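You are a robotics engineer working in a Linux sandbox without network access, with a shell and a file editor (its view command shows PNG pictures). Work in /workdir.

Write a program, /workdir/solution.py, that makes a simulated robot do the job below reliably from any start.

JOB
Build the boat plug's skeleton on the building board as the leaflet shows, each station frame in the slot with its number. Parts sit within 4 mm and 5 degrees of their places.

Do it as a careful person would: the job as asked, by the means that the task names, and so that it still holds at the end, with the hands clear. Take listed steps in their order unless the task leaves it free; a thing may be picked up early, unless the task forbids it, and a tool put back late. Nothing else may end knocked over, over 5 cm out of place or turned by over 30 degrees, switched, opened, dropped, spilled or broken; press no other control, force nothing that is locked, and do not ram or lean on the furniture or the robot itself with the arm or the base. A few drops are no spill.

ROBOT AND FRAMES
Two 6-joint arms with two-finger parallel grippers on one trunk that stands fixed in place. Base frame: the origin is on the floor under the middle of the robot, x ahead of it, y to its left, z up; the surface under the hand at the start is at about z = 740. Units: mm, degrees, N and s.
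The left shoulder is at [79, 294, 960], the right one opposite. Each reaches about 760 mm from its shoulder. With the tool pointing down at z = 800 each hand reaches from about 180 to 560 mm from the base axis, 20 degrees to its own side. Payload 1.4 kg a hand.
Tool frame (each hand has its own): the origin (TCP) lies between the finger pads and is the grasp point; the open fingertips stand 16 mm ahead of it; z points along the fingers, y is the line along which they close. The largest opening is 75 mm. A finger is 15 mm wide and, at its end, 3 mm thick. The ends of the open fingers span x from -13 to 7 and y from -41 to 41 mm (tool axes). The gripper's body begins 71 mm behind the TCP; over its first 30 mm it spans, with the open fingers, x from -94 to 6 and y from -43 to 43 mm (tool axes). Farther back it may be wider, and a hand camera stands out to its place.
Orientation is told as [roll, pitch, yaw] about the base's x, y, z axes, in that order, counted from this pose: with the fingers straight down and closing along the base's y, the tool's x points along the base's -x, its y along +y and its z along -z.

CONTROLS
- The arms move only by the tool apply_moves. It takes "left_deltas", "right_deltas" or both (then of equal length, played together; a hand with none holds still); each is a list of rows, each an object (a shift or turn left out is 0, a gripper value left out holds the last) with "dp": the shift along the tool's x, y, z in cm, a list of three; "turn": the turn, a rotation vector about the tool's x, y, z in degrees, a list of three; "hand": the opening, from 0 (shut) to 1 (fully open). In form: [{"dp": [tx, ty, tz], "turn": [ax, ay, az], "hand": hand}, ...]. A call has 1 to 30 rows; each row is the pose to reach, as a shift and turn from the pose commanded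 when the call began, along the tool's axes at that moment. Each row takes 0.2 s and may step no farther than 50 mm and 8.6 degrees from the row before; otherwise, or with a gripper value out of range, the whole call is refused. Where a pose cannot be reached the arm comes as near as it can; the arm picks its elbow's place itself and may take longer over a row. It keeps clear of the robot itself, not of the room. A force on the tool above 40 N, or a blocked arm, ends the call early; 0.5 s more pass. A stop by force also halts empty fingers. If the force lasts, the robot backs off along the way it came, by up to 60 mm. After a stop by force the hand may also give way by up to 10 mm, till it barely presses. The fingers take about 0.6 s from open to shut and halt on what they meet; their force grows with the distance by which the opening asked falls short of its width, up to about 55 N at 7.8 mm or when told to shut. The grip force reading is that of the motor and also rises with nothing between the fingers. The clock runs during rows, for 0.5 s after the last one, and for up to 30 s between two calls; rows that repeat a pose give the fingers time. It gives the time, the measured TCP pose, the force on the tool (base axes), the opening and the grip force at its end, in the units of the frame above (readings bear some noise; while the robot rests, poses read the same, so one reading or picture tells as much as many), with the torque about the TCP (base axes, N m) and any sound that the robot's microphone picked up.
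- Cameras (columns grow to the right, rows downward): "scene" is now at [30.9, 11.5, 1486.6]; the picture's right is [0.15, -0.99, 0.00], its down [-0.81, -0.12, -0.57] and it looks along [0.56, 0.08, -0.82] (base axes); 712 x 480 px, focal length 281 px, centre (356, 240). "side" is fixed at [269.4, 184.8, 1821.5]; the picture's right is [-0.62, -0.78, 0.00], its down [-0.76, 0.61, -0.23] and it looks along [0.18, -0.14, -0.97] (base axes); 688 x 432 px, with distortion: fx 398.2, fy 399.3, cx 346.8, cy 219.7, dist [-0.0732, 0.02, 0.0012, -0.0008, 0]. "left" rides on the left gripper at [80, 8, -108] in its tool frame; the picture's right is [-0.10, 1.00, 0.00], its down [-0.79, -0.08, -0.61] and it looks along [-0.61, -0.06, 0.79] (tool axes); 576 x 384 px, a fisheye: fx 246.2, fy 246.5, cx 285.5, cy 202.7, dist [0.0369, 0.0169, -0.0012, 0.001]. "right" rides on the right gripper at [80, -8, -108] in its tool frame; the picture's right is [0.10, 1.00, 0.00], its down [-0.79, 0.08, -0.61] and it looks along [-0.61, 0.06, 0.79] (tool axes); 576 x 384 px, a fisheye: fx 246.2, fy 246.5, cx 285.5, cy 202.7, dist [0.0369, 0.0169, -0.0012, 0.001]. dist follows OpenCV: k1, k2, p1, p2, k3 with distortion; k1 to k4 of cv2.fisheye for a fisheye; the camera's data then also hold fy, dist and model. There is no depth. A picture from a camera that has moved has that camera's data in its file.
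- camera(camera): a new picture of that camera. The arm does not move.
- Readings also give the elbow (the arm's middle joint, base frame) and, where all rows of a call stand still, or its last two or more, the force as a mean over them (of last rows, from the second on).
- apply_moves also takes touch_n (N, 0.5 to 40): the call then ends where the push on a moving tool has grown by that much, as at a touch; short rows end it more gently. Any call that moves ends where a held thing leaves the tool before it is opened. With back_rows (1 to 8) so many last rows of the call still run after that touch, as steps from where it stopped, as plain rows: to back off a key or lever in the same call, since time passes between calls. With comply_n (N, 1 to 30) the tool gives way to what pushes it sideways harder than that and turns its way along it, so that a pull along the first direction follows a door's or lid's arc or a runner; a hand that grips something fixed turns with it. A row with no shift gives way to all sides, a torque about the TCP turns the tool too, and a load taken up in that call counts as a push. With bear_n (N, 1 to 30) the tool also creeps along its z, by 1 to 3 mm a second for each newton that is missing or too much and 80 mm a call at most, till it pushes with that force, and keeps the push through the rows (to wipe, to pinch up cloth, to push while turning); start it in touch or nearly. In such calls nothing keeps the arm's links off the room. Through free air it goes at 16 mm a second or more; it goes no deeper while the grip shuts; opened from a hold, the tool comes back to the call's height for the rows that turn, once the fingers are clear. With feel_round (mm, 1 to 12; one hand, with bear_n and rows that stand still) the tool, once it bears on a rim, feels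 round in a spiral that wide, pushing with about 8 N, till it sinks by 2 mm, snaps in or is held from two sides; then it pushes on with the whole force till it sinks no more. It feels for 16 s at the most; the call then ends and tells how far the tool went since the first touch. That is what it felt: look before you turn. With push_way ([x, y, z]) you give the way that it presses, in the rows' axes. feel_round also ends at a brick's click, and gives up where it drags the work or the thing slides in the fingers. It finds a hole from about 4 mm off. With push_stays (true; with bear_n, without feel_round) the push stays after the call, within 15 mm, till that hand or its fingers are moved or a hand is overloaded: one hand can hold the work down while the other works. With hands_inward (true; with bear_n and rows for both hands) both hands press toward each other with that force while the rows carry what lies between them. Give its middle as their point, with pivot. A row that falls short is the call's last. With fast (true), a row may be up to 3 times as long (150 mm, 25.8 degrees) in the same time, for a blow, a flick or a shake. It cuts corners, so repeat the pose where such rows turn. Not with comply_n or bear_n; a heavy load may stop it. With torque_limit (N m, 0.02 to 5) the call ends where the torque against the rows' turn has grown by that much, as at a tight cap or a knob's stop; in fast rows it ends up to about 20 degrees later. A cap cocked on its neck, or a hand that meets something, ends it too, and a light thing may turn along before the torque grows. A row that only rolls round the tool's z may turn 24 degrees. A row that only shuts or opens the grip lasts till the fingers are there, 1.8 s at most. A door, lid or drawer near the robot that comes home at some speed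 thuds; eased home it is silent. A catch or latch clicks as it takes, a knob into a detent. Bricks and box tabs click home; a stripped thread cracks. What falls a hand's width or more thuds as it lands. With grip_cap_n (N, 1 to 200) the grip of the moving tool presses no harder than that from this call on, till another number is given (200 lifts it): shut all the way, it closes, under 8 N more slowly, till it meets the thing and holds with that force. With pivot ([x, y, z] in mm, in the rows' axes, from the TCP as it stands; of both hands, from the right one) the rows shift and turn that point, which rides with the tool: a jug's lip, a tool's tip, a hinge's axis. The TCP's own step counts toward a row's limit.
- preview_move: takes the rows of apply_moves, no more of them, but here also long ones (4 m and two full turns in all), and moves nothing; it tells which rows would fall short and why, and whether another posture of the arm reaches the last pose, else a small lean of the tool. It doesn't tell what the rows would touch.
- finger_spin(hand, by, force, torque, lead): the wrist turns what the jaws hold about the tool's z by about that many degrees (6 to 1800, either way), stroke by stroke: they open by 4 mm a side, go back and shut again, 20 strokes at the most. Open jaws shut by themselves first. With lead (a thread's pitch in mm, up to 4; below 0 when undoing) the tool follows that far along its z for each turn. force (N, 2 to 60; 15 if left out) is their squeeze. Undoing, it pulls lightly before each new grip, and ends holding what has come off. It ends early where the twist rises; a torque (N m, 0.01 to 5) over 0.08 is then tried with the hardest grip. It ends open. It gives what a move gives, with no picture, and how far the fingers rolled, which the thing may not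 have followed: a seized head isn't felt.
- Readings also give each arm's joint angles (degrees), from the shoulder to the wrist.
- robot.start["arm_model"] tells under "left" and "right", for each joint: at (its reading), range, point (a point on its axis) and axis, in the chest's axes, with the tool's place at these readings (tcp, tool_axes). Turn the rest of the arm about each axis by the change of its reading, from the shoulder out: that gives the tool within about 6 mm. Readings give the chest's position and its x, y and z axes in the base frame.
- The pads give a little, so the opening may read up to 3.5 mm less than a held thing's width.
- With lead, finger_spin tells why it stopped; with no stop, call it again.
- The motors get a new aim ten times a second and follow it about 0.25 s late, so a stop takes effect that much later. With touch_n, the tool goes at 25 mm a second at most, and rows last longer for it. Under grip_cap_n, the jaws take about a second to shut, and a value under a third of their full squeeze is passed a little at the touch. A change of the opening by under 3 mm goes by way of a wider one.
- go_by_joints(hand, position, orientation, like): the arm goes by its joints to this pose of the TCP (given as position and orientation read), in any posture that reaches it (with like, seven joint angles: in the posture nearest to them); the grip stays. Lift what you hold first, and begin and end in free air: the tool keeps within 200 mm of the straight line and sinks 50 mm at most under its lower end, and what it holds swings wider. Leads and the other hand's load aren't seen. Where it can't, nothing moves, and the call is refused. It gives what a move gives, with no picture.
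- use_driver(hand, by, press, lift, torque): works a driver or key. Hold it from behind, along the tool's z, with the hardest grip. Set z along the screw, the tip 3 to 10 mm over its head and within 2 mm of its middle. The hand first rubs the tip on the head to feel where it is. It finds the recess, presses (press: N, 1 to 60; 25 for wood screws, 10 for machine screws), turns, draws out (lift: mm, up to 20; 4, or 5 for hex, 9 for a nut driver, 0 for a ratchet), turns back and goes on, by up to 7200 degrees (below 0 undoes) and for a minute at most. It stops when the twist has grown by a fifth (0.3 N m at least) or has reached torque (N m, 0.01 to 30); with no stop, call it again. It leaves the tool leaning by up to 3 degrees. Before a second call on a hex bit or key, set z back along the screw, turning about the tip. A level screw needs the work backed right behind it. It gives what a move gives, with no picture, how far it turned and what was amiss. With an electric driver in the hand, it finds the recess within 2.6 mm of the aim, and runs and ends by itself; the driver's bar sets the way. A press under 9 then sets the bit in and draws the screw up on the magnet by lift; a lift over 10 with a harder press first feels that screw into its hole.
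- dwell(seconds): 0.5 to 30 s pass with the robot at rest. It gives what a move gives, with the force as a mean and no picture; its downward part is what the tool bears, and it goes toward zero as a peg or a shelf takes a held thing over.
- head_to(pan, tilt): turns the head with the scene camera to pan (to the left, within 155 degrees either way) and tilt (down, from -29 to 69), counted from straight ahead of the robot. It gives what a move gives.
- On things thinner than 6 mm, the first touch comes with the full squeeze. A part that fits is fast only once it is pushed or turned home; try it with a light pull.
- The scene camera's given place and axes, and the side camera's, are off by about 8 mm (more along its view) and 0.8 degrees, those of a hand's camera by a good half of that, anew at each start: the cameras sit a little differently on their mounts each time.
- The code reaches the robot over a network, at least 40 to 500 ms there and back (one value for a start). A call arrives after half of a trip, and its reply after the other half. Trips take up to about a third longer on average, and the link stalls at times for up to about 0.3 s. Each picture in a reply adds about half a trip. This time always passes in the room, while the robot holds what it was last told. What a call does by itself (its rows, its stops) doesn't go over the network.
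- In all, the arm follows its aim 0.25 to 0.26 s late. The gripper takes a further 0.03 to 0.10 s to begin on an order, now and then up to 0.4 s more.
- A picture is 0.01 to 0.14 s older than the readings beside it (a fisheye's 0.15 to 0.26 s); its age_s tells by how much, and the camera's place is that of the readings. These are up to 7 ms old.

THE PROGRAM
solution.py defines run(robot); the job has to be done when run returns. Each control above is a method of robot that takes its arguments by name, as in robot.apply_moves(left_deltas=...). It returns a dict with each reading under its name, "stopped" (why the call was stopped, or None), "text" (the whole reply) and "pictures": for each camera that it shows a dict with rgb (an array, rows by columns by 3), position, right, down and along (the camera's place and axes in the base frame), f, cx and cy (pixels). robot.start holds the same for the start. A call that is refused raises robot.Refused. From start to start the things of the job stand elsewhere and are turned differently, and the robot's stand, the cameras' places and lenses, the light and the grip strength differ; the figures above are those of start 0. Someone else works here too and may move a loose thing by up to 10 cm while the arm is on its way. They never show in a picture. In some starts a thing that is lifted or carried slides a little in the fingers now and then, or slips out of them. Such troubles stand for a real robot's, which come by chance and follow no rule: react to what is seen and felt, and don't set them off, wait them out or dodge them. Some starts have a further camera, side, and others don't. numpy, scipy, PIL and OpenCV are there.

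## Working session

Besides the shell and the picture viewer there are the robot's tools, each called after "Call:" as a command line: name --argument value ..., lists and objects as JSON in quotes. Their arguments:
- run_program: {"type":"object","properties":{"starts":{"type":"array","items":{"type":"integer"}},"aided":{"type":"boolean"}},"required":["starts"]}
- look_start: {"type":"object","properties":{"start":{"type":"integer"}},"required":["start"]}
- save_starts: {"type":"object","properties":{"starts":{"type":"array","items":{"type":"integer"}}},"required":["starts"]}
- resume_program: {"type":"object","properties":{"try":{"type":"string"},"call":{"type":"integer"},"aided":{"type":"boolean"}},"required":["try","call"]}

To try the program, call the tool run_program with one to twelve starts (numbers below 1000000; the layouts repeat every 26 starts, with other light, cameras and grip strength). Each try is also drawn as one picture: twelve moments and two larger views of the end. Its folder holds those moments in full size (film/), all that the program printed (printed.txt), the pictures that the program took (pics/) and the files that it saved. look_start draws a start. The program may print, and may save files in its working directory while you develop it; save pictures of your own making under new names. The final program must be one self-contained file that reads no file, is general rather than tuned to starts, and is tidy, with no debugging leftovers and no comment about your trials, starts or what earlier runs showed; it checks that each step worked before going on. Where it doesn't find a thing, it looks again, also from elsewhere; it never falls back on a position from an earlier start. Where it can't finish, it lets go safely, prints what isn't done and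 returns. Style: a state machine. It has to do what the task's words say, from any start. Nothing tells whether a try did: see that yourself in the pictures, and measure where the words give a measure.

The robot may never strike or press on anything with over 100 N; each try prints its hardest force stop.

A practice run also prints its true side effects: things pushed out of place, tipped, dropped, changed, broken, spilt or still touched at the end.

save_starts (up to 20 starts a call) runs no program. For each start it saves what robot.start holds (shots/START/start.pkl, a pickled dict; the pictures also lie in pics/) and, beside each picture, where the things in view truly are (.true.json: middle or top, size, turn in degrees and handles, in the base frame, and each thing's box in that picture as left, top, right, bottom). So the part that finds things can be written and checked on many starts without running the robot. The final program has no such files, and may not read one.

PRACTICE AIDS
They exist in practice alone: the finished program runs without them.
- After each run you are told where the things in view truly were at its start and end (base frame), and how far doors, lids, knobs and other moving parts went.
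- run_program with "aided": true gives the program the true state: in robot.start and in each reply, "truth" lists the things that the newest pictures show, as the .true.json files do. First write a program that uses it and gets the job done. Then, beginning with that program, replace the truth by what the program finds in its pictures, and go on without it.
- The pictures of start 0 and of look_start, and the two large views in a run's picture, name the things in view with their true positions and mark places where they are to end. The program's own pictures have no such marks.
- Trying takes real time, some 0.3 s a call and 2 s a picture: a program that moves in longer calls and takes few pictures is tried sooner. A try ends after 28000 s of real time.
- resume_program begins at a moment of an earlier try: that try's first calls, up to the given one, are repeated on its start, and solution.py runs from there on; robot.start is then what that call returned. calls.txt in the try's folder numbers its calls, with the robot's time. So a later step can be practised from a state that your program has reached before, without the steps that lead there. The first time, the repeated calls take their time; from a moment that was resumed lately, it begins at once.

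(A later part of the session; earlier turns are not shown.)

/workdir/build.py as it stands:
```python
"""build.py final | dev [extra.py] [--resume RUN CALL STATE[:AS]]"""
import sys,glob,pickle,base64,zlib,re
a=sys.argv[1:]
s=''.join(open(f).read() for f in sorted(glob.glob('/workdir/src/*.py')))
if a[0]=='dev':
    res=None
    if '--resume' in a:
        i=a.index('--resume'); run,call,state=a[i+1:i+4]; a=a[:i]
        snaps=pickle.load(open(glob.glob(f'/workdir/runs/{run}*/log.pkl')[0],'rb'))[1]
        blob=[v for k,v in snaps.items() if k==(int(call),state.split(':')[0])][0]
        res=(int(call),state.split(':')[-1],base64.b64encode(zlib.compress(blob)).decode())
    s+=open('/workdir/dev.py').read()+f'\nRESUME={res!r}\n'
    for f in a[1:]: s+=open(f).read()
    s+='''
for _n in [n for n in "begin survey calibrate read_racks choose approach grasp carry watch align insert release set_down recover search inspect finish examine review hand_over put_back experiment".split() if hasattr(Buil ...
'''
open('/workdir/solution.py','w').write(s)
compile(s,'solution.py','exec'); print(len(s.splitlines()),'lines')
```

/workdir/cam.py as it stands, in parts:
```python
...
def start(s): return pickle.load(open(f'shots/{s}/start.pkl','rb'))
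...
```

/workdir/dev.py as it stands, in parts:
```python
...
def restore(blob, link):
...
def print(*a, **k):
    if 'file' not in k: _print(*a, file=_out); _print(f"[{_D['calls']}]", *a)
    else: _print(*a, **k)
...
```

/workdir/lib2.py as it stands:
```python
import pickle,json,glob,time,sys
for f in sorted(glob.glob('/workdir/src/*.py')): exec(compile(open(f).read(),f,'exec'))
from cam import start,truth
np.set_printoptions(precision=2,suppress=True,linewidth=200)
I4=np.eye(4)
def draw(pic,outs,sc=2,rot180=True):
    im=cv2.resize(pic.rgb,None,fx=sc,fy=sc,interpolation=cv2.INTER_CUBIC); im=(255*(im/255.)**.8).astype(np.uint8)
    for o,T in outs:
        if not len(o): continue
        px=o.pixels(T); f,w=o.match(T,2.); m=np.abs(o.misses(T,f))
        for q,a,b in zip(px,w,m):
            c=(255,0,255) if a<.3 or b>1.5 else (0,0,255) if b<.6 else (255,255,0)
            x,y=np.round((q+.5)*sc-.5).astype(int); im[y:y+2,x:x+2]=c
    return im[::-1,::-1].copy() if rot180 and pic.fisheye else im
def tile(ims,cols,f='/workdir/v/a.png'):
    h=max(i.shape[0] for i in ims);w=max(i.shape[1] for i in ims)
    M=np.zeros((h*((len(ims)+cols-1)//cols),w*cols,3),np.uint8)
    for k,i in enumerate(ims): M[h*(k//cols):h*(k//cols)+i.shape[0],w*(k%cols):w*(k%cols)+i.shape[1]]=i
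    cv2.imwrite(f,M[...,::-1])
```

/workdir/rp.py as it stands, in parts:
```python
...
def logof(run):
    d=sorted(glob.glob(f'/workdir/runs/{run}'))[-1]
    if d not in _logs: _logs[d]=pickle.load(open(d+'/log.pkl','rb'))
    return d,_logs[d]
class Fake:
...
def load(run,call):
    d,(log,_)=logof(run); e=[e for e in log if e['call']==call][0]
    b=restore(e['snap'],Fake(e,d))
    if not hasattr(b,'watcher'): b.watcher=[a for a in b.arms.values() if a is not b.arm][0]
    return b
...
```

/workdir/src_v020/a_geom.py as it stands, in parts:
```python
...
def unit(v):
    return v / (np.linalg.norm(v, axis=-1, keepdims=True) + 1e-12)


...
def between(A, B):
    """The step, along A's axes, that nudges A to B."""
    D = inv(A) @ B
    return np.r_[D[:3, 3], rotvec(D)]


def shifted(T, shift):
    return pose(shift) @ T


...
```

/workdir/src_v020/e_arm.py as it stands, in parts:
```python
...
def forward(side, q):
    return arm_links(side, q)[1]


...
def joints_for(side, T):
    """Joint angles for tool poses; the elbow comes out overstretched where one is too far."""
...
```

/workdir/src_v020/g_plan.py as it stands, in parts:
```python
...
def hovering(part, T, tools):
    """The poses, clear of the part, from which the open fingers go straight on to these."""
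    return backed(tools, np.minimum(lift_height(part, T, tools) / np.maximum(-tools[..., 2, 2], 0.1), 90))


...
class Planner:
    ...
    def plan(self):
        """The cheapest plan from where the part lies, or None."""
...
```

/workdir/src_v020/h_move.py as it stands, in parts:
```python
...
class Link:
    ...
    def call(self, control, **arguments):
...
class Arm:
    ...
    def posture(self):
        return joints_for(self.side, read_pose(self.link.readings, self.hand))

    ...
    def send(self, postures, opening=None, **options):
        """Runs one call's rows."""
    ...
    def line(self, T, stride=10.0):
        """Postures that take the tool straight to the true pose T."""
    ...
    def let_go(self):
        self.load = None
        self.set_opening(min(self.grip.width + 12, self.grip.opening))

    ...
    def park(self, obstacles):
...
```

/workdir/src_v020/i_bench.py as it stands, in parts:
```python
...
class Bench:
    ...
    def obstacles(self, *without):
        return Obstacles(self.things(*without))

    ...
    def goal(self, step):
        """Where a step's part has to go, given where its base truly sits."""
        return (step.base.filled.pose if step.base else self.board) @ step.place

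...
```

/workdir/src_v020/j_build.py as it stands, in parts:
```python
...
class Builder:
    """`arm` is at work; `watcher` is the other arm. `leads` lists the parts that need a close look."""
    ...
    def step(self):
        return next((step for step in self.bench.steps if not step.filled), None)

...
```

```bash
cd /workdir; cat show.sh; ./show.sh 020_start3 30 135 | cut -c1-230
```

```text
#!/bin/bash
# show.sh RUN [from-call]: condensed dev log
d=$(ls -d runs/${1}* | tail -1); echo $d
awk -v f=${2:-0} -v t=${3:-99999} '/^\[/{c=substr($1,2)+0} c>=f&&c<=t' $d/dev.txt | sed -E 's/ sd\[[^]]*\]//g; s/  +/ /g; s/ cpu=[0-9]+//; s/\[ /[/g'
runs/020_start3
[34] t=66 choose real=70
[34] t=66 search real=70
[34] t=66 choose real=70
 plan bow block right 13.6 final [208 -340 792][-14 0 -78] [429 -198 810][0 0 0]
[34] t=66 approach bow block real=70
 p39 board 0.94/61 [-2.82 1.59 -0.65 0.03 0.16 0.12]
 p39 confirm bow block 0.91/84 [-0.47 -0.72 0.34 -0.2 -0.2 -0.74] | 0.08/110 [0.62 -3.73 -0.29 0.01 0.01 -13.47]
[39] t=74 grasp bow block real=78
 settle right dq [-0.05 -0.08 0.04 0.13 -0.14 0.15] d [-0.31 0.46 0.33] F [-1.1, 0.8, 1.8]
 p44 load 0.24/171 [2.58 -0.38 3.4 0.15 0.48 -0.32] | 0.45/138 [7.93 -0.22 -14.38 0.33 5.34 -0.5 ]
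 TRUTH bow bloc est-true [-3.6 -10.4 -14.1] tilt 1 14.6 yaw -1.3 w 52.1
[44] t=84 carry bow block real=87
[46] t=90 watch bow block real=94
[46] t=90 align bow block real=94
 p47 board 0.94/831 [0.42 -0.27 0.76 0.04 0.01 -0.1 ]
 p47 load 0.51/134 [-0.69 0.01 0.91 0.21 0.28 -0.68]
 TRUTH bow bloc est-true [11.1 -1.9 -14.1] tilt 14 0.4 yaw -2.0 w 52.1
 >>>> at [0.13 -2.99 29.7 -0.35 0.22 -0.98] F [0.8, -0.2, 0.5]
 settle right dq [-0.14 0.05 0.01 0. -0.07 -0.08] d [0.05 -0.77 -0.33] F [0.6, 0.2, -0.3]
[48] t=94 insert bow block real=99
 p50 board 0.94/864 [-0.03 0.64 -0.13 -0.04 0.07 0.06]
 p50 load 0.53/126 [-0.09 0.25 -0.11 0.12 -0.2 -0.11]
 TRUTH bow bloc est-true [10.6 -1.7 -14. ] tilt 15 0.1 yaw -2.2 w 51.9
 >>>> at [-1.4 -1.51 5.77 0.11 0.01 -0.25] F [0.9, 0.0, 7.6]
 p52 board 0.93/861 [-0.15 0.81 -0.09 0. 0.02 0.07]
 p52 load 0.56/128 [-0.68 -0.61 1.62 -0.09 -0.04 -0.02]
 TRUTH bow bloc est-true [9.9 -1.4 -12.5] tilt 14 0.2 yaw -2.1 w 51.9
 >>>> at [-1.11 -1.46 7.3 -0.22 0.03 -0.1 ] F [1.7, 0.6, 8.5]
 p54 board 0.94/871 [0.06 1.05 0.22 0.1 0.03 0.07]
 p54 load 0.58/129 [-0.29 -0.06 0.7 0.08 -0.22 -0.16]
 TRUTH bow bloc est-true [9.7 -2. -11.9] tilt 14 0.2 yaw -2.2 w 51.9
 >>>> at [-1.24 -1. 7.87 -0.24 0.01 -0.17] F [0.0, 0.8, 6.3]
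 p56 board 0.94/862 [-0.86 1.44 0.07 0.07 0.06 0.17]
 p56 load 0.60/120 [-0.34 0.02 0.63 0.12 -0.17 -0.1 ]
 TRUTH bow bloc est-true [8.6 -2.4 -11.3] tilt 13 0.2 yaw -2.2 w 51.9
 >>>> at [-1.29 -0.36 8.45 -0.18 -0.09 -0.17] F [0.6, 0.1, 6.7]
 settle right dq [0.02 0.97 -0.32 -0.58 -0.13 -0.07] d [2.2 1.07 -5.18] F [-0.6, -0.7, -0.6]
[57] t=118 align bow block real=127
 p58 board 0.94/823 [0.62 0.61 1.05 0.08 -0.13 0.08]
 p58 load 0.55/130 [-0.11 0.28 0.21 0.32 -0.19 -0.26]
 TRUTH bow bloc est-true [8.3 -2.3 -11.8] tilt 13 0.2 yaw -2.2 w 51.9
 >>>> at [-0.65 1.89 25.07 0.21 0.05 -0.25] F [-0.6, -0.7, -0.6]
 settle right dq [0.11 0.56 -0.48 -0.18 0.01 0.07] d [2.09 1.3 -1.94] F [-2.3, -0.3, -0.4]
[59] t=121 insert bow block real=132
 p61 board 0.94/849 [-0.64 -0.26 -0.97 -0.08 0.21 -0.06]
 p61 load 0.61/119 [-0.25 0.07 0.64 0.12 -0.41 0.16]
 TRUTH bow bloc est-true [8.5 -2. -10.5] tilt 13 0.4 yaw -2.8 w 51.7
 >>>> at [0.74 1.16 9.35 0.13 -0.41 0.25] F [-0.3, -0.5, 4.3]
 p63 board 0.94/851 [-0.8 -0.46 -1.31 -0.13 0.22 -0.01]
 p63 load 0.64/127 [0.32 0.44 -0.31 0.33 -0.63 -0.1 ]
 TRUTH bow bloc est-true [7.9 -1.6 -10.7] tilt 13 1.8 yaw -2.0 w 51.7
 >>>> at [2.84 2. 9.21 0.81 -1.56 0.02] F [2.6, 1.3, 10.8]
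 p65 board 0.94/868 [-0.85 -0.58 -1.09 -0.12 0.22 -0.04]
 p65 load 0.59/137 [-0.01 -0.03 0.36 0.08 -0.41 -0.12]
 TRUTH bow bloc est-true [8.6 -2.1 -10.3] tilt 14 2.7 yaw -2.2 w 51.7
 >>>> at [2.08 1.7 9.77 1.28 -2.38 -0.23] F [1.6, 0.7, 9.2]
 p67 board 0.94/870 [-1.19 -0.66 -1.33 -0.22 0.18 0. ]
 p67 load 0.57/142 [0.01 0.16 0.4 0.21 -0.46 -0.04]
 TRUTH bow bloc est-true [8.1 -1.8 -9.9] tilt 14 3.5 yaw -2.4 w 51.7
 >>>> at [0.97 1.39 10.2 1.79 -3.03 -0.41] F [2.8, 0.4, 9.3]
 settle right dq [-0.26 -0.64 1.85 -1.18 0.07 -0.25] d [-3.79 -3.11 -3.27] F [-0.3, -0.4, -0.8]
[68] t=148 align bow block real=165
 p69 board 0.94/846 [0.38 -0.59 -0.09 -0.03 0.01 -0.11]
 p69 load 0.60/143 [-1.73 0.51 1.98 0.28 -0.77 0.36]
 TRUTH bow bloc est-true [6. -1.6 -6.9] tilt 11 4.0 yaw -2.9 w 51.0
 >>>> at [-5.93 -1.42 30.19 1.77 -3.62 0.06] F [-0.3, -0.4, -0.8]
 settle right dq [-0.06 -0.33 1.1 -0.92 0.01 -0.13] d [-1.49 -0.94 -2.27] F [1.4, 0.3, 0.2]
[70] t=152 insert bow block real=172
 p72 board 0.94/752 [-0.74 0.39 -0.33 0.03 0.26 0.02]
 p72 load 0.60/147 [-0.09 0.23 0.38 0.2 -0.28 0.3 ]
 TRUTH bow bloc est-true [4.7 -1.5 -6.6] tilt 8 0.7 yaw -1.7 w 50.8
 >>>> at [-0.91 -1.38 12.2 -0.01 -0.67 0.33] F [2.7, 0.9, 8.6]
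 p74 board 0.94/748 [-0.94 0.94 0.19 0.04 0.24 0.09]
 p74 load 0.60/148 [-0.11 0.16 0.29 0.16 -0.14 0.11]
 TRUTH bow bloc est-true [4.8 -1.1 -6.4] tilt 8 0.7 yaw -1.4 w 50.8
 >>>> at [-0.85 -0.97 12.4 0.04 -0.69 0.56] F [1.2, -0.3, 7.5]
 settle right dq [0.07 0.15 0.69 -0.97 -0.07 -0.03] d [-0.21 0.6 -3.99] F [-1.7, -0.8, 0.9]
[75] t=168 align bow block real=195
 p76 board 0.94/689 [-0.33 0.71 0.9 0.1 -0.02 0.12]
 p76 load 0.60/142 [-0.07 0.19 0.23 0.25 -0.24 -0.09]
 TRUTH bow bloc est-true [3.9 -1.2 -6. ] tilt 8 0.8 yaw -1.5 w 50.8
 >>>> at [-1.78 0.12 26.83 0.33 -0.74 0.54] F [-1.7, -0.8, 0.9]
 settle right dq [-0.02 0.34 0.16 -0.2 -0.05 0.05] d [-0.75 -0.17 -2.85] F [-1.3, 0.0, -0.9]
[77] t=171 insert bow block real=199
 p79 board 0.94/685 [-0.7 -0.05 -1.04 -0.12 0.13 0.01]
 p79 load 0.63/147 [-0.17 0.28 0.36 0.27 -0.17 0.04]
 TRUTH bow bloc est-true [4.1 -1.7 -6. ] tilt 8 0.5 yaw -1.0 w 50.8
 >>>> at [0.23 0.67 12.89 0.46 -0.28 -0.03] F [0.4, 0.2, 7.4]
 p81 board 0.94/685 [-0.75 -0.26 -1.15 -0.13 0.19 -0.02]
 p81 load 0.62/150 [-0.17 0.28 0.17 0.35 -0.02 -0.03]
 TRUTH bow bloc est-true [4.7 -0.9 -5.8] tilt 8 1.0 yaw -1.1 w 50.8
 >>>> at [-0.08 0.77 13.09 0.93 -0.37 -0.12] F [-0.8, -1.1, 5.2]
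Setback: the bow block does not go in.
[81] t=183 recover bow block real=213
[82] t=185 put_back bow block real=215
 replan right 17.2 RELAY [270 -303 798][-3 -1 -89]
[82] t=185 carry bow block real=216
[84] t=192 set_down bow block real=223
 p85 load 0.62/149 [0.01 0.25 0.39 0.34 -0.42 0.2 ]
 TRUTH bow bloc est-true [-0. -3.4 -4.6] tilt 7 0.8 yaw -1.2 w 50.8
 settle right dq [-0.17 0.42 0.41 -0.88 0.08 -0.27] d [-0.66 -0.8 -2.9 ] F [0.1, -0.3, -0.5]
[87] t=197 release bow block real=230
[89] t=201 choose bow block real=233
[89] t=201 search bow block real=233
[89] t=201 choose bow block real=233
[89] t=201 review bow block real=233
[89] t=201 choose bow block real=233
 plan bow block right 3.1 final [267 -307 786][0 -20 -90] [426 -198 804][0 -20 0]
[89] t=201 approach bow block real=233
 p91 board 0.93/142 [0.14 0.83 1.04 0.05 -0.25 0.17]
 p91 confirm bow block 0.88/102 [-4.56 2.99 0.2 -0.18 -0.15 0.78] | 0.13/117 [1.15 -8.57 0.15 0.05 0.03 8.12]
[91] t=203 grasp bow block real=237
 settle right dq [0.07 0.03 0.45 -0.26 -0.2 -0.06] d [-2.4 0.74 -1.42] F [1.3, 0.2, -0.8]
 p96 load 0.82/183 [3.05 0.21 1.12 -0.08 -1.7 -0.26]
 TRUTH bow bloc est-true [0.8 -0.8 -0.3] tilt 1 1.7 yaw -0.3 w 49.1
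[96] t=213 carry bow block real=248
[98] t=219 watch bow block real=255
[98] t=219 align bow block real=255
 p99 board 0.93/856 [0.01 0.49 -0.19 0.01 0.01 -0. ]
 p99 load 0.88/180 [0.27 -0.2 -0.25 -0.12 -0.07 -0.28]
 TRUTH bow bloc est-true [1.6 0.3 -1. ] tilt 1 0.4 yaw -0.8 w 49.1
 >>>> at [0.64 -0.8 29.73 -0.38 0.13 -0.78] F [-1.2, -0.3, 0.0]
 settle right dq [0. 0.29 -0.37 0.08 0.12 0.06] d [1.39 0.07 -0.35] F [-1.3, -0.1, -0.3]
[100] t=223 insert bow block real=259
 p102 board 0.89/820 [0.89 0.19 -0.09 -0.1 -0.07 -0.09]
 p102 load 0.86/162 [-0.67 0.13 0.07 0.12 0.69 0.28]
 TRUTH bow bloc est-true [0.5 0.1 -1.3] tilt 1 0.6 yaw -0.7 w 49.1
 >>>> at [1.08 0.21 -0.54 0.05 0.62 0.25] F [0.0, 0.0, 4.8]
[102] t=226 release bow block real=266
[104] t=230 inspect bow block real=269
 p106 board 0.90/730 [0.35 -1.09 -0.45 -0.1 0.07 -0.18]
 p106 seated bow block 0.89/99 [-0.01 0.59 -0. 0.06 0.29 0.44]
 >>>> FINAL bow block [-0.01 0.59 -0. 0.06 0.29 0.44]
[106] t=232 survey bow block real=272
 p109 find missing [] [0.96, 0.42, 0.99, 0.97, 0.94, 0.87, 0.54, 0.9, 0.54]
[109] t=237 calibrate bow block real=277
[109] t=237 read_racks bow block real=277
[109] t=237 choose bow block real=277
 plan stern block left 14.5 RELAY [273 437 793][0 0 -7] [257 331 793][0 0 -90]
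[109] t=237 approach stern block real=278
 p111 board 0.95/320 [-2.24 -0.64 -1.06 0.23 -0.04 -0.33]
 p111 confirm stern block 0.96/139 [0.31 0.92 0.37 -0.04 -0.09 -0.19] | 0.66/137 [1.98 -0.58 -1.44 0. -0.13 -0.27]
[111] t=242 grasp stern block real=282
 settle left dq [-0.06 -0.04 -0.18 0.36 -0.02 0.12] d [-0.23 0.04 0.84] F [0.2, -0.1, 0.8]
 p116 load 0.91/168 [0.51 -0.38 0.49 -0.57 -0.18 0.01]
 TRUTH stern bl est-true [-0.9 0.3 0.6] tilt 1 0.5 yaw 0.2 w 29.3
[116] t=250 carry stern block real=291
 STOPPED stopped in row 15 (left hand): the held thing left the tool
Setback: stopped in row 15 (left hand): the held thing left the tool.
[117] t=254 recover stern block real=295
[121] t=260 survey real=300
 p125 find missing [] [0.99, 0.97, 0.93, 0.88, 0.55, 0.92, 0.56]
[125] t=266 calibrate real=307
[125] t=266 read_racks real=307
[125] t=266 choose real=307
[125] t=266 search real=307
 p128 board 0.96/869 [0.51 1.03 -1.27 0.11 0.05 0.2 ]
 p128 find missing [] []
 p130 board 0.98/284 [-0.05 1.83 -1.24 0.2 0. 0.01]
 p130 find missing [] []
 p132 board 0.98/458 [-2.76 -0.07 -1.86 0.03 0.37 -0. ]
 p132 find missing [] []
 p134 board 0.94/431 [-3.15 -0.93 -0.45 -0.13 0.35 -0.07]
 p134 find missing [] []
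 p138 board 0.94/866 [-0.47 0.13 -1.06 -0.01 0.11 0.04]
 p138 find missing [] []
 p140 board 0.96/239 [-0.9 -1.22 -1.52 -0.16 0.18 -0.04]
 p140 find missing [] []
 p142 board 0.94/483 [-3.44 -0.46 -3.35 -0.23 0.38 0.09]
 p142 find missing [] []
 p144 board 0.94/482 [-1.8 -0.15 -0.61 0.05 0.25 -0.09]
 p144 find missing [] []
 likely stern block 16 [(array([266.16, 365.87, 774.56]), array([-0.04, 0.01, 1. ]))]
```

```bash
cd /workdir; ./show.sh 020_start17 118 165 | cut -c1-230; sed -n 128,136p runs/020_start17/calls.txt | cut -c1-400
```

```text
runs/020_start17
[118] t=265 watch frame 2 real=285
 outlook [511 -127 884][15 -28 13]
[120] t=272 align frame 2 real=296
 p121 board 0.81/1105 [5.9 -1.16 3.47 -0.29 -0.84 0.22]
 p121 load 0.51/237 [0.16 0.08 0.15 0.02 0.04 0.02]
 TRUTH second s est-true [-0.7 -0.7 -1.3] tilt 1 1.5 yaw -0.5 w 11.6
 p122 board 0.89/629 [-1.15 1.11 -0.75 0.12 0.23 -0.04]
 p122 side 0.85/131 [1.45 0.13 0.91 0.07 -0.77 0.05] TRUTH second s est-true [0.3 -0.6 -0.5] tilt 1 0.8 yaw -0.5
 >>>> at [-5.1 2.69 27.28 0.52 0.66 -0.5 ] F [2.8, -2.0, -0.4]
 settle left dq [-0.05 0.28 -0.12 0.31 0.03 -0.04] d [-1.03 1.07 -1.52] F [4.1, -2.2, -0.7]
[123] t=277 insert frame 2 real=306
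 p125 board 0.83/1132 [-0.56 -0.88 -1.3 0.05 0.53 -0.13]
 p125 load 0.62/228 [0.08 0.07 0.02 -0.01 0.01 0.12]
 TRUTH second s est-true [0.4 -0.1 -0.7] tilt 0 0.3 yaw 0.2 w 11.6
 p126 board 0.89/605 [-0.08 0.24 0.06 0.05 0.01 0.02]
 p126 side 0.88/116 [-0.16 0.12 0.14 0.15 0.39 -0.22] TRUTH second s est-true [0.5 -0.1 -0.5] tilt 0 0.2 yaw -0.0
 >>>> at [-1.62 2.03 18.2 0.19 0.11 -0.04] F [-4.4, 0.7, 1.9]
 p128 board 0.83/1163 [0.03 -1.85 -1.27 -0.01 0.46 -0.19]
 p128 load 0.62/230 [-0.06 -0.08 -0.06 -0.12 -0.01 0.18]
 TRUTH second s est-true [-0.6 -0.6 -0.5] tilt 0 0.4 yaw 0.0 w 11.6
 p129 board 0.89/624 [0.09 -0.06 -0.07 -0. -0.01 -0. ]
 p129 side 0.85/109 [0.03 -0.04 0.18 0.04 0.21 -0.11] TRUTH second s est-true [-0.5 0.3 -0.3] tilt 0 0.6 yaw -0.1
 >>>> at [0.16 -0.58 0.43 0.14 0.58 -0.07] F [-1.2, 0.8, 2.4]
[129] t=288 release frame 2 real=328
Setback: the left arm fell short.
[131] t=293 recover frame 2 real=331
 STOPPED stopped in row 1 (left hand): the force on the tool passed its limit at 40 N (the readings are from after the stop)
Setback: stopped in row 1 (left hand): the force on the tool passed its limit at 40 N (the readings are from after the stop).
[132] t=295 recover frame 2 real=332
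[138] t=307 survey real=342
 p142 find missing [] [0.98, 0.98, 0.95, 0.97, 0.5, 0.99, 0.55]
[142] t=314 calibrate real=348
[142] t=314 read_racks real=348
[142] t=314 choose real=348
[142] t=314 search real=348
[142] t=314 choose real=348
[142] t=314 review real=348
 p144 board 0.88/850 [-1.13 0.56 -1.35 0.06 0.18 0.04]
 p144 seated bow block 0.89/35 [-0.38 0.99 -0.58 0.82 -0.07 0.21]
 p144 seated stern block 0.94/80 [-0.26 0.06 -0.07 0.26 0.97 -0.1 ]
 p144 seated frame 1 0.79/108 [0.23 0.03 -0.02 -0.23 -0.95 -0.22]
[144] t=320 choose real=354
 plan frame 2 left 3.1 final [483 84 809][0 -20 -1] [483 84 809][0 -20 -1]
[144] t=320 approach frame 2 real=354
 p146 board 0.88/1259 [0.04 -0.99 0.43 -0.12 -0.04 0.01]
 p146 confirm frame 2 0.71/117 [-0.96 0.3 0.27 0.12 -0.02 -0.28]
[146] t=324 grasp frame 2 real=358
 settle left dq [-0.11 -0.07 -0.06 0.02 -0.15 -0.2 ] d [0.64 0.33 0.81] F [-0.9, 0.7, -0.1]
 p151 load 0.57/243 [0.14 -0.02 0.09 0.37 0.08 -0.18]
 TRUTH second s est-true [-1.2 0.9 0.5] tilt 1 0.5 yaw -0.5 w 11.3
[151] t=335 carry frame 2 real=368
[152] t=338 watch frame 2 real=371
 outlook [511 -127 884][15 -28 13]
[154] t=345 align frame 2 real=381
 p155 board 0.85/1312 [1.09 0.47 0.13 -0.01 -0.11 0.16]
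 p155 load 0.57/245 [0.06 0.14 0.05 0.1 0.03 -0.02]
 TRUTH second s est-true [-1.6 0.2 -1. ] tilt 0 0.5 yaw -0.6 w 11.3
 p156 board 0.91/615 [-0.58 0.57 -0.02 0.04 0.06 0.07]
 p156 side 0.82/126 [1.93 0.11 0.33 0.05 -0.09 0.11] TRUTH second s est-true [0.2 0.3 -0.7] tilt 0 0.5 yaw -0.5
 >>>> at [-0.93 0.56 30.03 0.42 0.26 -0.54] F [-0.2, -0.1, 0.4]
 settle left dq [-0.02 0.04 0.53 -0.52 -0.11 -0.1 ] d [-0.92 0.4 -2.44] F [-1.0, -0.1, -0.7]
[157] t=350 insert frame 2 real=390
 p159 board 0.83/1366 [0.01 -0.2 -0.74 -0.01 -0.05 0.05]
 p159 load 0.58/212 [-0.02 -0.29 0.01 -0.21 -0.01 -0.01]
 TRUTH second s est-true [-0.3 -0.7 -0.9] tilt 0 0.2 yaw -0.1 w 11.3
 p160 board 0.93/583 [-0.02 0.09 -0.08 -0.01 0. 0.02]
 p160 side 0.81/108 [0. 0.07 0.37 0.05 0.1 0.12] TRUTH second s est-true [-0.2 -0.7 -0.5] tilt 0 0.3 yaw -0.0
 >>>> at [-0.42 -0.71 0.23 -0.01 0.3 -0.03] F [-1.1, 1.3, 8.6]
[160] t=354 release frame 2 real=399
[162] t=360 inspect frame 2 real=403
 p163 board 0.92/618 [-0.03 0.14 0.04 0.02 0.03 -0.04]
 p163 seated frame 2 0.73/144 [-0.09 -0.5 0.19 0.09 0.21 -0.13]
 >>>> FINAL frame 2 [-0.09 -0.5 0.19 0.09 0.21 -0.13]
[163] t=360 survey frame 2 real=405
 p170 find missing [] [0.98, 0.98, 0.95, 0.98, 0.49, 0.99, 0.55]
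128 288.2 s camera
129 289.0 s camera
130 290.7 s apply_moves
131 293.4 s apply_moves
132 294.8 s apply_moves
133 296.1 s apply_moves
134 298.3 s apply_moves
135 299.4 s apply_moves
136 301.5 s apply_moves
```

```bash
cd /workdir; cat > h7.py <<'E'
exec(open('rp.py').read())
d,(log,snaps)=logof('020_start17')
for e in log:
    if 105<e['call']<165:
        r=e['read']; print(e['call'],e['cam'],r['left_position'],r['left_orientation'],r['left_joint angles'],r['left_ft_force'],'R',r['right_position'],r['right_elbow'])
for k in [(129,'release'),(131,'recover'),(132,'recover')]:
    b=restore(snaps[k],Fake(log[0],d)); print(k,b.arm.aim,forward(1,b.arm.aim)[:3,3],b.arm.calibration.state)
E
python3 h7.py; cat > solution.py <<'E'
def run(robot):
    print(robot.start['text'])
E
```

```text
110 scene [200.8, 500.6, 989.4] [-0.3, -0.2, 49.7] [-54.3, 3.5, 0.0, 98.8, 77.5, 89.7, -4.6] [0.6, 0.5, 0.3] R [200.4, -501.0, 987.7] [82.2, -330.2, 1222.8]
112 left [491.2, 296.8, 856.5] [-1.8, -5.2, -0.6] [-0.2, 44.7, 0.0, 70.0, 60.1, 88.1, -0.8] [-3.8, 0.8, 1.1] R [199.9, -501.2, 988.4] [80.8, -329.6, 1222.9]
117 left [492.3, 295.3, 849.2] [-2.2, -4.8, -0.5] [-0.2, 45.9, 0.0, 69.7, 59.7, 87.7, -0.7] [-0.7, 1.1, -1.1] R [200.0, -501.3, 988.9] [81.2, -329.1, 1222.9]
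121 left [485.9, 74.1, 838.0] [-4.0, -3.2, -0.7] [25.0, 60.7, 0.0, 45.1, 69.6, 87.7, 24.3] [2.8, -2.0, -0.4] R [516.9, -130.4, 887.7] [215.1, -256.1, 1183.1]
122 right [485.9, 74.1, 838.0] [-4.0, -3.2, -0.7] [25.0, 60.7, 0.0, 45.1, 69.6, 87.7, 24.3] [2.8, -2.0, -0.4] R [516.9, -130.4, 887.7] [215.1, -256.1, 1183.1]
125 left [488.8, 72.8, 827.5] [-4.4, -3.5, -0.3] [24.9, 61.4, 0.0, 46.1, 67.4, 87.4, 24.6] [-4.4, 0.7, 1.9] R [517.3, -130.2, 887.8] [215.1, -256.1, 1183.1]
126 right [488.8, 72.8, 827.5] [-4.4, -3.5, -0.3] [24.9, 61.4, 0.0, 46.1, 67.4, 87.4, 24.6] [-4.4, 0.7, 1.9] R [517.3, -130.2, 887.8] [215.1, -256.1, 1183.1]
128 left [490.9, 69.4, 809.2] [-4.4, -3.2, -0.5] [25.1, 64.0, 0.0, 45.3, 65.9, 87.3, 24.6] [-1.2, 0.8, 2.4] R [517.6, -130.2, 887.7] [215.1, -255.0, 1183.0]
129 right [490.9, 69.4, 809.2] [-4.4, -3.2, -0.5] [25.1, 64.0, 0.0, 45.3, 65.9, 87.3, 24.6] [-1.2, 0.8, 2.4] R [517.6, -130.2, 887.7] [215.1, -255.0, 1183.0]
142 scene [201.8, 500.9, 988.2] [-0.7, -0.3, 49.9] [-54.5, 3.6, 0.0, 99.0, 77.2, 89.3, -4.6] [0.5, 0.6, -1.3] R [201.7, -499.4, 989.6] [80.9, -329.0, 1223.9]
144 left [458.1, 141.5, 971.5] [-3.9, -29.1, 0.7] [22.6, 17.1, 0.0, 88.8, 45.6, 97.5, 20.4] [-1.2, 0.0, -0.6] R [201.5, -499.4, 989.6] [80.9, -329.0, 1223.9]
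146 left [463.2, 71.4, 869.4] [-4.1, -23.2, 0.3] [29.8, 33.6, 0.0, 86.8, 37.3, 97.8, 27.7] [-1.0, 1.9, 0.5] R [201.4, -499.3, 989.6] [80.9, -329.0, 1223.9]
151 left [484.5, 71.6, 864.2] [-4.3, -23.5, 0.2] [28.5, 37.7, 0.0, 81.4, 38.0, 97.2, 26.3] [0.7, 0.2, -2.1] R [201.2, -499.3, 989.7] [80.9, -329.0, 1223.9]
155 left [483.6, 71.4, 846.6] [-4.4, -23.6, 0.3] [28.5, 38.7, 0.0, 84.1, 34.4, 97.2, 26.5] [-0.2, -0.1, 0.4] R [516.1, -130.7, 884.0] [217.1, -256.1, 1182.0]
156 right [483.6, 71.4, 846.6] [-4.4, -23.6, 0.3] [28.5, 38.7, 0.0, 84.1, 34.4, 97.2, 26.5] [-0.2, -0.1, 0.4] R [516.1, -130.7, 884.0] [217.1, -256.1, 1182.0]
159 left [483.7, 70.4, 815.4] [-4.7, -23.6, 0.8] [28.6, 41.4, 0.0, 87.0, 28.6, 97.1, 26.9] [-1.1, 1.3, 8.6] R [516.3, -130.6, 883.9] [217.0, -254.9, 1182.0]
160 right [483.7, 70.4, 815.4] [-4.7, -23.6, 0.8] [28.6, 41.4, 0.0, 87.0, 28.6, 97.1, 26.9] [-1.1, 1.3, 8.6] R [516.3, -130.6, 883.9] [217.0, -254.9, 1182.0]
163 right [466.5, 68.6, 863.2] [-4.9, -23.5, 0.4] [29.7, 34.4, 0.0, 87.1, 35.5, 97.2, 27.6] [1.7, -0.4, -0.4] R [516.3, -130.5, 883.8] [217.0, -254.9, 1182.0]
(129, 'release') [25.12 62.92 47.44 64.33 87.48 24.93] [490.9  69.4 809.2] [ 1.   -0.61 -0.82  4.74  2.14  0.89  0.03  0.09  0.22  0.19 -0.07 -0.08 -0.03 -0.3  -0.14 -0.78 18.42  4.08 -2.28  0.84 -1.98  4.03  0.44  0.21  0.13]
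(131, 'recover') [25.05 67.79 24.84 70.53 87.8  24.42] [541.5  47.9 867.7] [ 1.   -0.61 -0.82  4.74  2.14  0.89  0.03  0.09  0.22  0.19 -0.07 -0.08 -0.03 -0.3  -0.14 -0.78 18.42  4.08 -2.28  0.84 -1.98  4.03  0.44  0.21  0.13]
(132, 'recover') [24.99 68.96 29.34 71.54 87.72 24.44] [521.1  57.7 836. ] [ 1.   -0.61 -0.82  4.74  2.14  0.89  0.03  0.09  0.22  0.19 -0.07 -0.08 -0.03 -0.3  -0.14 -0.78 18.42  4.08 -2.28  0.84 -1.98  4.03  0.44  0.21  0.13]
```

Call:
resume_program --try "020_start17" --call 131

```text
start 17: the program ran to its end; ended at 294 s after 0 calls; force stops 0; side effects: none; picture: runs/021_start17/film.png
truly, at the start (base frame, mm): first station frame middle [490.0, -345.0, 782.0], turned -90.0 degrees; second station frame middle [490.0, 295.0, 786.0], turned -90.0 degrees; third station frame middle [490.0, -395.0, 789.0], turned -90.0 degrees; fourth station frame middle [490.0, 395.0, 789.0], turned -90.0 degrees; fifth station frame middle [490.0, -295.0, 788.0], turned -90.0 degrees; sixth station frame middle [490.0, 345.0, 784.0], turned -90.0 degrees; stern block middle [298.0, 286.0, 773.0], turned 12.0 degrees; bow block middle [277.0, -407.0, 773.0], turned -166.0 degrees; curved stringer middle [319.0, 0.0, 747.0], turned -90.0 degrees; curved stringer middle [266.0, 6.0, 747.0], turned -92.0 degrees; keel fin middle [299.0, -311.0, 767.0], turned -100.0 degrees; rudder middle [431.0, 428.0, 761.0], turned 13.0 degrees; keel batten middle [376.0, 48.0, 760.0], turned -93.0 degrees
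truly, at the end (base frame, mm): first station frame middle [490.0, 135.0, 791.0], turned -90.0 degrees; second station frame middle [490.0, 80.0, 795.0], turned -90.0 degrees; third station frame middle [490.0, -395.0, 789.0], turned -90.0 degrees; fourth station frame middle [490.0, 395.0, 789.0], turned -90.0 degrees; fifth station frame middle [490.0, -295.0, 788.0], turned -90.0 degrees; sixth station frame middle [490.0, 345.0, 784.0], turned -90.0 degrees; stern block middle [490.0, 183.0, 791.0], turned -90.0 degrees; bow block middle [490.0, -193.0, 791.0], turned -90.0 degrees; curved stringer middle [319.0, 0.0, 747.0], turned -90.0 degrees; curved stringer middle [266.0, 6.0, 747.0], turned -92.0 degrees; keel fin middle [299.0, -311.0, 767.0], turned -100.0 degrees; rudder middle [431.0, 428.0, 761.0], turned 13.0 degrees; keel batten middle [376.0, 48.0, 760.0], turned -93.0 degrees; leaflet middle [795.0, 45.0, 873.0], turned -88.0 degrees
t: 293.4
left_position: [541.5, 48.0, 867.8]
left_orientation: [-9.1, -14.4, 0.2]
left_ft_force: [-5.2, 4.2, 4.8]
left_moment: [-0.02, -0.55, -0.02]
left_width: 24.6
left_gripper_force: 1.1
left_joint angles: [25.0, 67.9, 0.0, 24.7, 70.6, 87.8, 24.4]
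left_elbow: [299.9, 188.1, 1059.9]
right_position: [517.3, -130.0, 887.6]
right_orientation: [12.6, -31.0, 17.5]
right_ft_force: [-0.5, -0.6, 0.4]
right_moment: [-0.01, 0.04, 0.04]
right_width: 74.8
right_gripper_force: 0.0
right_joint angles: [16.0, 32.5, 0.0, 87.3, 29.5, 76.6, -1.3]
right_elbow: [214.9, -255.1, 1183.1]
left joints allow a turn about the tool's z of: [20.0, -90.0]
chest position: [-0.2, -0.0, 960.1]
chest axes: [[1.0, 0.0, 0.0001], [0.0, 1.0, -0.0001], [-0.0001, 0.0001, 1.0]]
head pan, tilt: [0.0, 58.0]
```

```bash
cd /workdir; cat > x4.py <<'E'
def experiment(self):
    arm, part = self.arm, self.plan.part
    tool = arm.tool
    part.pose = self.bench.goal(self.step)
    arm.let_go()
    P = arm.line(hovering(part, part.pose, tool), 8)
    def show(q):
        r = self.link.readings
        print('aim', np.round(q, 1), 'is', arm.posture.round(1), r['left_position'], r['left_ft_force'], r['left_moment'])
    show(arm.aim)
    steps = [between(forward(arm.side, arm.aim), T) for T in forward(arm.side, np.array(P))]
    rows = [{"dp": (step[:3] / 10).tolist(), "turn": step[3:].tolist()} for step in steps]
    print(self.link.robot.preview_move(left_deltas=rows)['text'][:900])
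    for q in P:
        try: arm.send([q, q])
        except Setback as e: print(e)
        show(q)
Builder.experiment = experiment
E
python3 build.py dev x4.py --resume 020_start17 129 release:experiment
```

```text
2500 lines
```

Call:
resume_program --try "020_start17" --call 129

```text
start 17: the program ran to its end; ended at 303 s after 10 calls; force stops 0; side effects: none; picture: runs/022_start17/film.png
truly, at the start (base frame, mm): first station frame middle [490.0, -345.0, 782.0], turned -90.0 degrees; second station frame middle [490.0, 295.0, 786.0], turned -90.0 degrees; third station frame middle [490.0, -395.0, 789.0], turned -90.0 degrees; fourth station frame middle [490.0, 395.0, 789.0], turned -90.0 degrees; fifth station frame middle [490.0, -295.0, 788.0], turned -90.0 degrees; sixth station frame middle [490.0, 345.0, 784.0], turned -90.0 degrees; stern block middle [298.0, 286.0, 773.0], turned 12.0 degrees; bow block middle [277.0, -407.0, 773.0], turned -166.0 degrees; curved stringer middle [319.0, 0.0, 747.0], turned -90.0 degrees; curved stringer middle [266.0, 6.0, 747.0], turned -92.0 degrees; keel fin middle [299.0, -311.0, 767.0], turned -100.0 degrees; rudder middle [431.0, 428.0, 761.0], turned 13.0 degrees; keel batten middle [376.0, 48.0, 760.0], turned -93.0 degrees
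truly, at the end (base frame, mm): first station frame middle [490.0, 135.0, 791.0], turned -90.0 degrees; second station frame middle [490.0, 81.0, 795.0], turned -90.0 degrees; third station frame middle [490.0, -395.0, 789.0], turned -90.0 degrees; fourth station frame middle [490.0, 395.0, 789.0], turned -90.0 degrees; fifth station frame middle [490.0, -295.0, 788.0], turned -90.0 degrees; sixth station frame middle [490.0, 345.0, 784.0], turned -90.0 degrees; stern block middle [490.0, 183.0, 791.0], turned -90.0 degrees; bow block middle [490.0, -193.0, 791.0], turned -90.0 degrees; curved stringer middle [319.0, 0.0, 747.0], turned -90.0 degrees; curved stringer middle [266.0, 6.0, 747.0], turned -92.0 degrees; keel fin middle [299.0, -311.0, 767.0], turned -100.0 degrees; rudder middle [431.0, 428.0, 761.0], turned 13.0 degrees; keel batten middle [376.0, 48.0, 760.0], turned -93.0 degrees; leaflet middle [795.0, 45.0, 873.0], turned -88.0 degrees
[130] aim [25.1 62.9 47.4 64.3 87.5 24.9] is [25.1 64.4 44.7 65.7 87.4 24.8] [493.5, 68.1, 808.6] [-0.5, -0.4, 0.7] [0.0, 0.06, -0.02]
[130] every row is in reach
[131] aim [25.1 62.8 46.1 65.9 87.5 24.9] is [25.1 64.  44.  66.4 87.3 24.7] [494.8, 67.0, 815.0] [-1.3, 0.5, 0.1] [-0.02, 0.01, 0.0]
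[132] aim [25.1 62.7 44.6 67.5 87.4 24.8] is [25.1 64.  42.3 68.  87.3 24.8] [495.3, 67.1, 822.5] [-3.3, 1.6, 0.5] [-0.03, 0.02, 0.0]
[133] aim [25.1 62.7 43.  69.2 87.4 24.8] is [25.1 63.8 41.6 69.1 87.4 24.8] [494.5, 67.3, 827.3] [-1.8, 1.5, -0.5] [-0.04, -0.03, -0.01]
[134] aim [25.1 62.8 41.2 71.  87.4 24.7] is [25.1 63.6 40.  70.7 87.4 24.7] [495.0, 67.0, 836.3] [-3.4, 1.4, -0.2] [-0.05, 0.0, 0.01]
[135] aim [25.1 63.  39.2 72.8 87.4 24.7] is [25.1 65.3 35.3 74.1 87.4 24.7] [496.3, 67.1, 842.2] [-2.3, 2.1, 0.3] [-0.03, -0.05, -0.01]
[136] aim [25.  63.3 37.  74.8 87.4 24.6] is [25.1 65.5 33.2 74.9 87.3 24.7] [500.3, 65.0, 849.6] [-3.5, 1.2, -0.5] [-0.02, -0.03, -0.02]
[137] aim [25.  63.8 34.4 77.  87.3 24.6] is [25.1 65.4 31.8 73.8 87.3 24.7] [509.4, 60.7, 855.7] [-4.7, 1.6, -0.8] [-0.1, -0.18, -0.01]
[138] aim [25.  64.6 31.4 79.3 87.3 24.5] is [25.  65.5 30.3 73.  87.4 24.7] [518.0, 58.0, 862.0] [-2.2, 1.4, -0.1] [-0.1, -0.28, 0.01]
[138] calls 138 pics 0 real 15
```

```bash
cd /workdir; ls runs/021_start17 runs/021_start17/film; python3 - <<'E'
import pickle
s=pickle.load(open('shots/17/start.pkl','rb'))
for j in s['arm_model']['left']['joints'] if isinstance(s['arm_model']['left'],dict) and 'joints' in s['arm_model']['left'] else [s['arm_model']['left']]: print(j)
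s=pickle.load(open('shots/0/start.pkl','rb'))
print([j['range'] for j in s['arm_model']['left']['joints']])
E
```

```text
runs/021_start17:
calls.txt
film
film.png
printed.txt
solution.py

runs/021_start17/film:
00_0s.png
01_20s.png
02_37s.png
03_60s.png
04_79s.png
05_100s.png
06_123s.png
07_146s.png
08_176s.png
09_211s.png
10_256s.png
11_294s.png
{'at': [12.4, 9.12, 0.0, 83.81, 85.33, 89.64, 12.06], 'range': [[-148.0, 173.0], [-88.0, 118.0], [0.0, 0.0], [2.0, 175.0], [-88.0, 88.0], [2.0, 178.0], [-118.0, 118.0]], 'point': [[60.0, 300.0, -40.9], [79.5, 295.7, 0.0], [79.5, 295.7, 0.0], [120.4, 286.7, 260.7], [362.4, 233.5, 308.0], [403.1, 224.6, 235.3], [365.6, 232.6, 198.8]], 'axis': [[0.0, 0.0, -1.0], [0.2147, 0.9767, 0.0], [0.0, 0.0, 0.0], [0.2147, 0.9767, 0.0], [0.2147, 0.9767, 0.0], [0.9762, -0.2146, 0.0303], [-0.0283, 0.0127, 0.9995]], 'slides': [False, False, False, False, False, False, False], 'tcp': [325.3, 231.2, 66.6], 'tool_axes': [[-0.9996, 0.0059, -0.0283], [0.0062, 0.9999, -0.0125], [0.0283, -0.0127, -0.9995]]}Traceback (most recent call last):
  File "<stdin>", line 5, in <module>
KeyError: 'joints'
```

View /workdir/runs/021_start17/film.png

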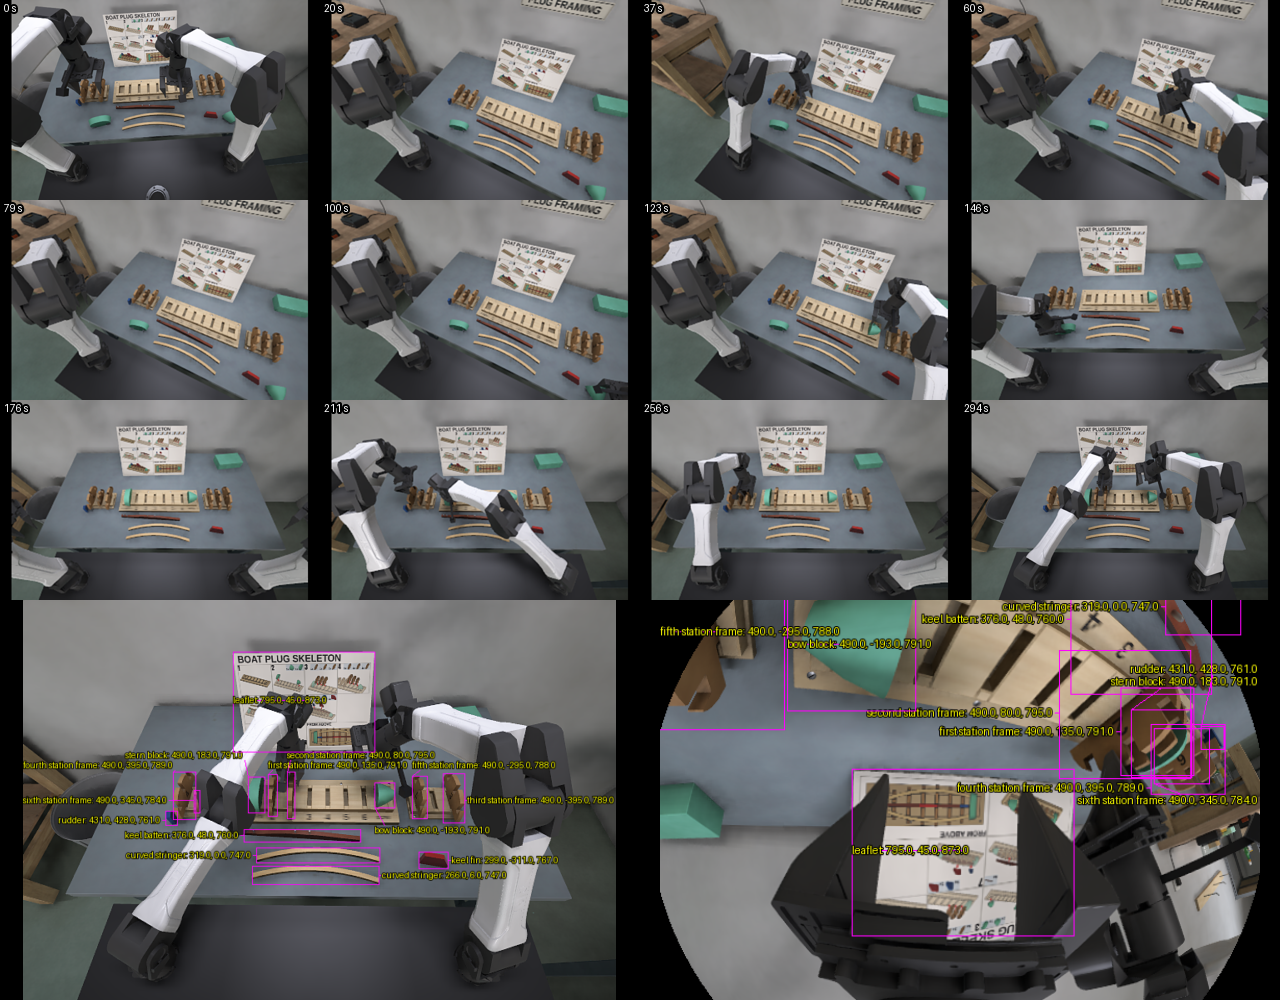

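```bash
cd /workdir; cat > x4.py <<'E'
def experiment(self):
    arm, part = self.arm, self.plan.part
    tool = arm.tool
    part.pose = self.bench.goal(self.step)
    arm.let_go()
    self.watcher.park(self.bench.obstacles())
    P = arm.line(hovering(part, part.pose, tool), 8)
    def show(q):
        r = self.link.readings
        print('aim', np.round(q, 1), 'is', arm.posture.round(1), r['left_position'], r['left_ft_force'], r['left_moment'])
    def probe():
        T = forward(1, arm.aim)
        out = unit(T[:3, 3] - (60, 300, T[2, 3]))
        rows = [{"dp": (between(T, shifted(T, out * d))[:3] / 10).tolist()} for d in range(3, 60, 3)]
        print('mine', [int(joints_for(1, shifted(T, out * d))[2]) for d in range(3, 60, 3)])
        print(self.link.robot.preview_move(left_deltas=rows)['text'][:420])
    probe()
    for q in P[4:]:
        try: arm.send([q, q])
        except Setback as e: print(e)
        show(q)
    probe()
    self.link.call('dwell', seconds=3); show(q)
    for k in range(3):
        q = q + (0, -4, 8, -4, 0, 0); arm.send([q, q]); show(q)
Builder.experiment = experiment
E
python3 build.py dev x4.py --resume 020_start17 129 release:experiment
```

```text
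2508 lines
```

Call:
resume_program --try "020_start17" --call 129

```text
start 17: the program ran to its end; ended at 313 s after 14 calls; force stops 0; side effects: none; picture: runs/023_start17/film.png
truly, at the start (base frame, mm): first station frame middle [490.0, -345.0, 782.0], turned -90.0 degrees; second station frame middle [490.0, 295.0, 786.0], turned -90.0 degrees; third station frame middle [490.0, -395.0, 789.0], turned -90.0 degrees; fourth station frame middle [490.0, 395.0, 789.0], turned -90.0 degrees; fifth station frame middle [490.0, -295.0, 788.0], turned -90.0 degrees; sixth station frame middle [490.0, 345.0, 784.0], turned -90.0 degrees; stern block middle [298.0, 286.0, 773.0], turned 12.0 degrees; bow block middle [277.0, -407.0, 773.0], turned -166.0 degrees; curved stringer middle [319.0, 0.0, 747.0], turned -90.0 degrees; curved stringer middle [266.0, 6.0, 747.0], turned -92.0 degrees; keel fin middle [299.0, -311.0, 767.0], turned -100.0 degrees; rudder middle [431.0, 428.0, 761.0], turned 13.0 degrees; keel batten middle [376.0, 48.0, 760.0], turned -93.0 degrees
truly, at the end (base frame, mm): first station frame middle [490.0, 135.0, 791.0], turned -90.0 degrees; second station frame middle [490.0, 81.0, 795.0], turned -90.0 degrees; third station frame middle [490.0, -395.0, 789.0], turned -90.0 degrees; fourth station frame middle [490.0, 395.0, 789.0], turned -90.0 degrees; fifth station frame middle [490.0, -295.0, 788.0], turned -90.0 degrees; sixth station frame middle [490.0, 345.0, 784.0], turned -90.0 degrees; stern block middle [490.0, 183.0, 791.0], turned -90.0 degrees; bow block middle [490.0, -193.0, 791.0], turned -90.0 degrees; curved stringer middle [319.0, 0.0, 747.0], turned -90.0 degrees; curved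 stringer middle [266.0, 6.0, 747.0], turned -92.0 degrees; keel fin middle [299.0, -311.0, 767.0], turned -100.0 degrees; keel batten middle [376.0, 48.0, 760.0], turned -93.0 degrees; leaflet middle [795.0, 45.0, 873.0], turned -88.0 degrees
[133] mine [45, 42, 39, 36, 33, 28, 22, 13, 13, 13, 13, 13, 13, 13, 13, 13, 13, 13, 13]
[133] left hand would fall short: row 8, 9, 10, 11, 12, 13, 14, 15, 16, 17, 18, 19 (row 8: the arm can't take that pose from this posture; short by 4.0 mm and 0.0 degrees; no clear posture reaches the last pose from here; it does with the tool turned by [0.0, -15.0, 1.0] degrees about the base axes)
[134] aim [25.1 63.  39.3 72.8 87.4 24.7] is [25.1 63.5 38.7 71.7 87.3 24.7] [496.4, 67.1, 842.7] [-2.6, 1.9, -0.2] [-0.04, -0.01, 0.01]
[135] aim [25.  63.3 37.1 74.8 87.4 24.6] is [25.2 64.  36.2 74.3 87.4 24.7] [494.4, 67.2, 849.7] [-0.2, 1.0, 0.7] [-0.02, 0.0, -0.03]
[136] aim [25.  63.8 34.5 76.9 87.3 24.6] is [25.1 65.5 31.9 73.8 87.3 24.7] [509.0, 60.7, 854.7] [-3.0, 0.8, -0.3] [-0.07, -0.16, 0.0]
[137] aim [25.  64.5 31.5 79.3 87.3 24.5] is [25.  66.8 27.8 71.8 88.1 24.5] [529.5, 54.5, 862.0] [-4.2, 4.1, -0.9] [-0.2, -0.45, 0.0]
[137] mine [26, 18, 13, 13, 13, 13, 13, 13, 13, 13, 13, 13, 13, 13, 13, 13, 13, 13, 13]
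[137] left hand would fall short: row 3, 4, 5, 6, 7, 8, 9, 10, 11, 12, 13, 14, 15, 16, 17, 18, 19 (row 3: joint 4 at its end (1 is at the shoulder); short by 4.0 mm and 0.0 degrees; no clear posture reaches the last pose from here; it does with the tool turned by [0.0, -15.0, 1.0] degrees about the base axes)
[138] aim [25.  64.5 31.5 79.3 87.3 24.5] is [25.  66.7 29.  71.7 88.  24.5] [526.3, 56.1, 857.3] [-16.0, 8.7, -3.9] [-0.15, -0.41, -0.02]
[139] aim [25.  60.5 39.5 75.3 87.3 24.5] is [25.  62.3 38.  75.9 87.8 24.5] [486.0, 73.8, 856.5] [2.7, -1.8, 1.4] [0.01, 0.02, -0.01]
[140] aim [25.  56.5 47.5 71.3 87.3 24.5] is [25.  58.  45.8 71.8 87.7 24.6] [479.6, 77.1, 857.4] [3.1, -1.4, 0.4] [0.02, 0.04, 0.06]
[141] aim [25.  52.5 55.5 67.3 87.3 24.5] is [25.  53.6 55.2 67.3 87.8 24.6] [466.9, 83.1, 853.4] [3.7, -1.0, -0.3] [0.04, -0.02, -0.01]
[141] calls 141 pics 0 real 26
```

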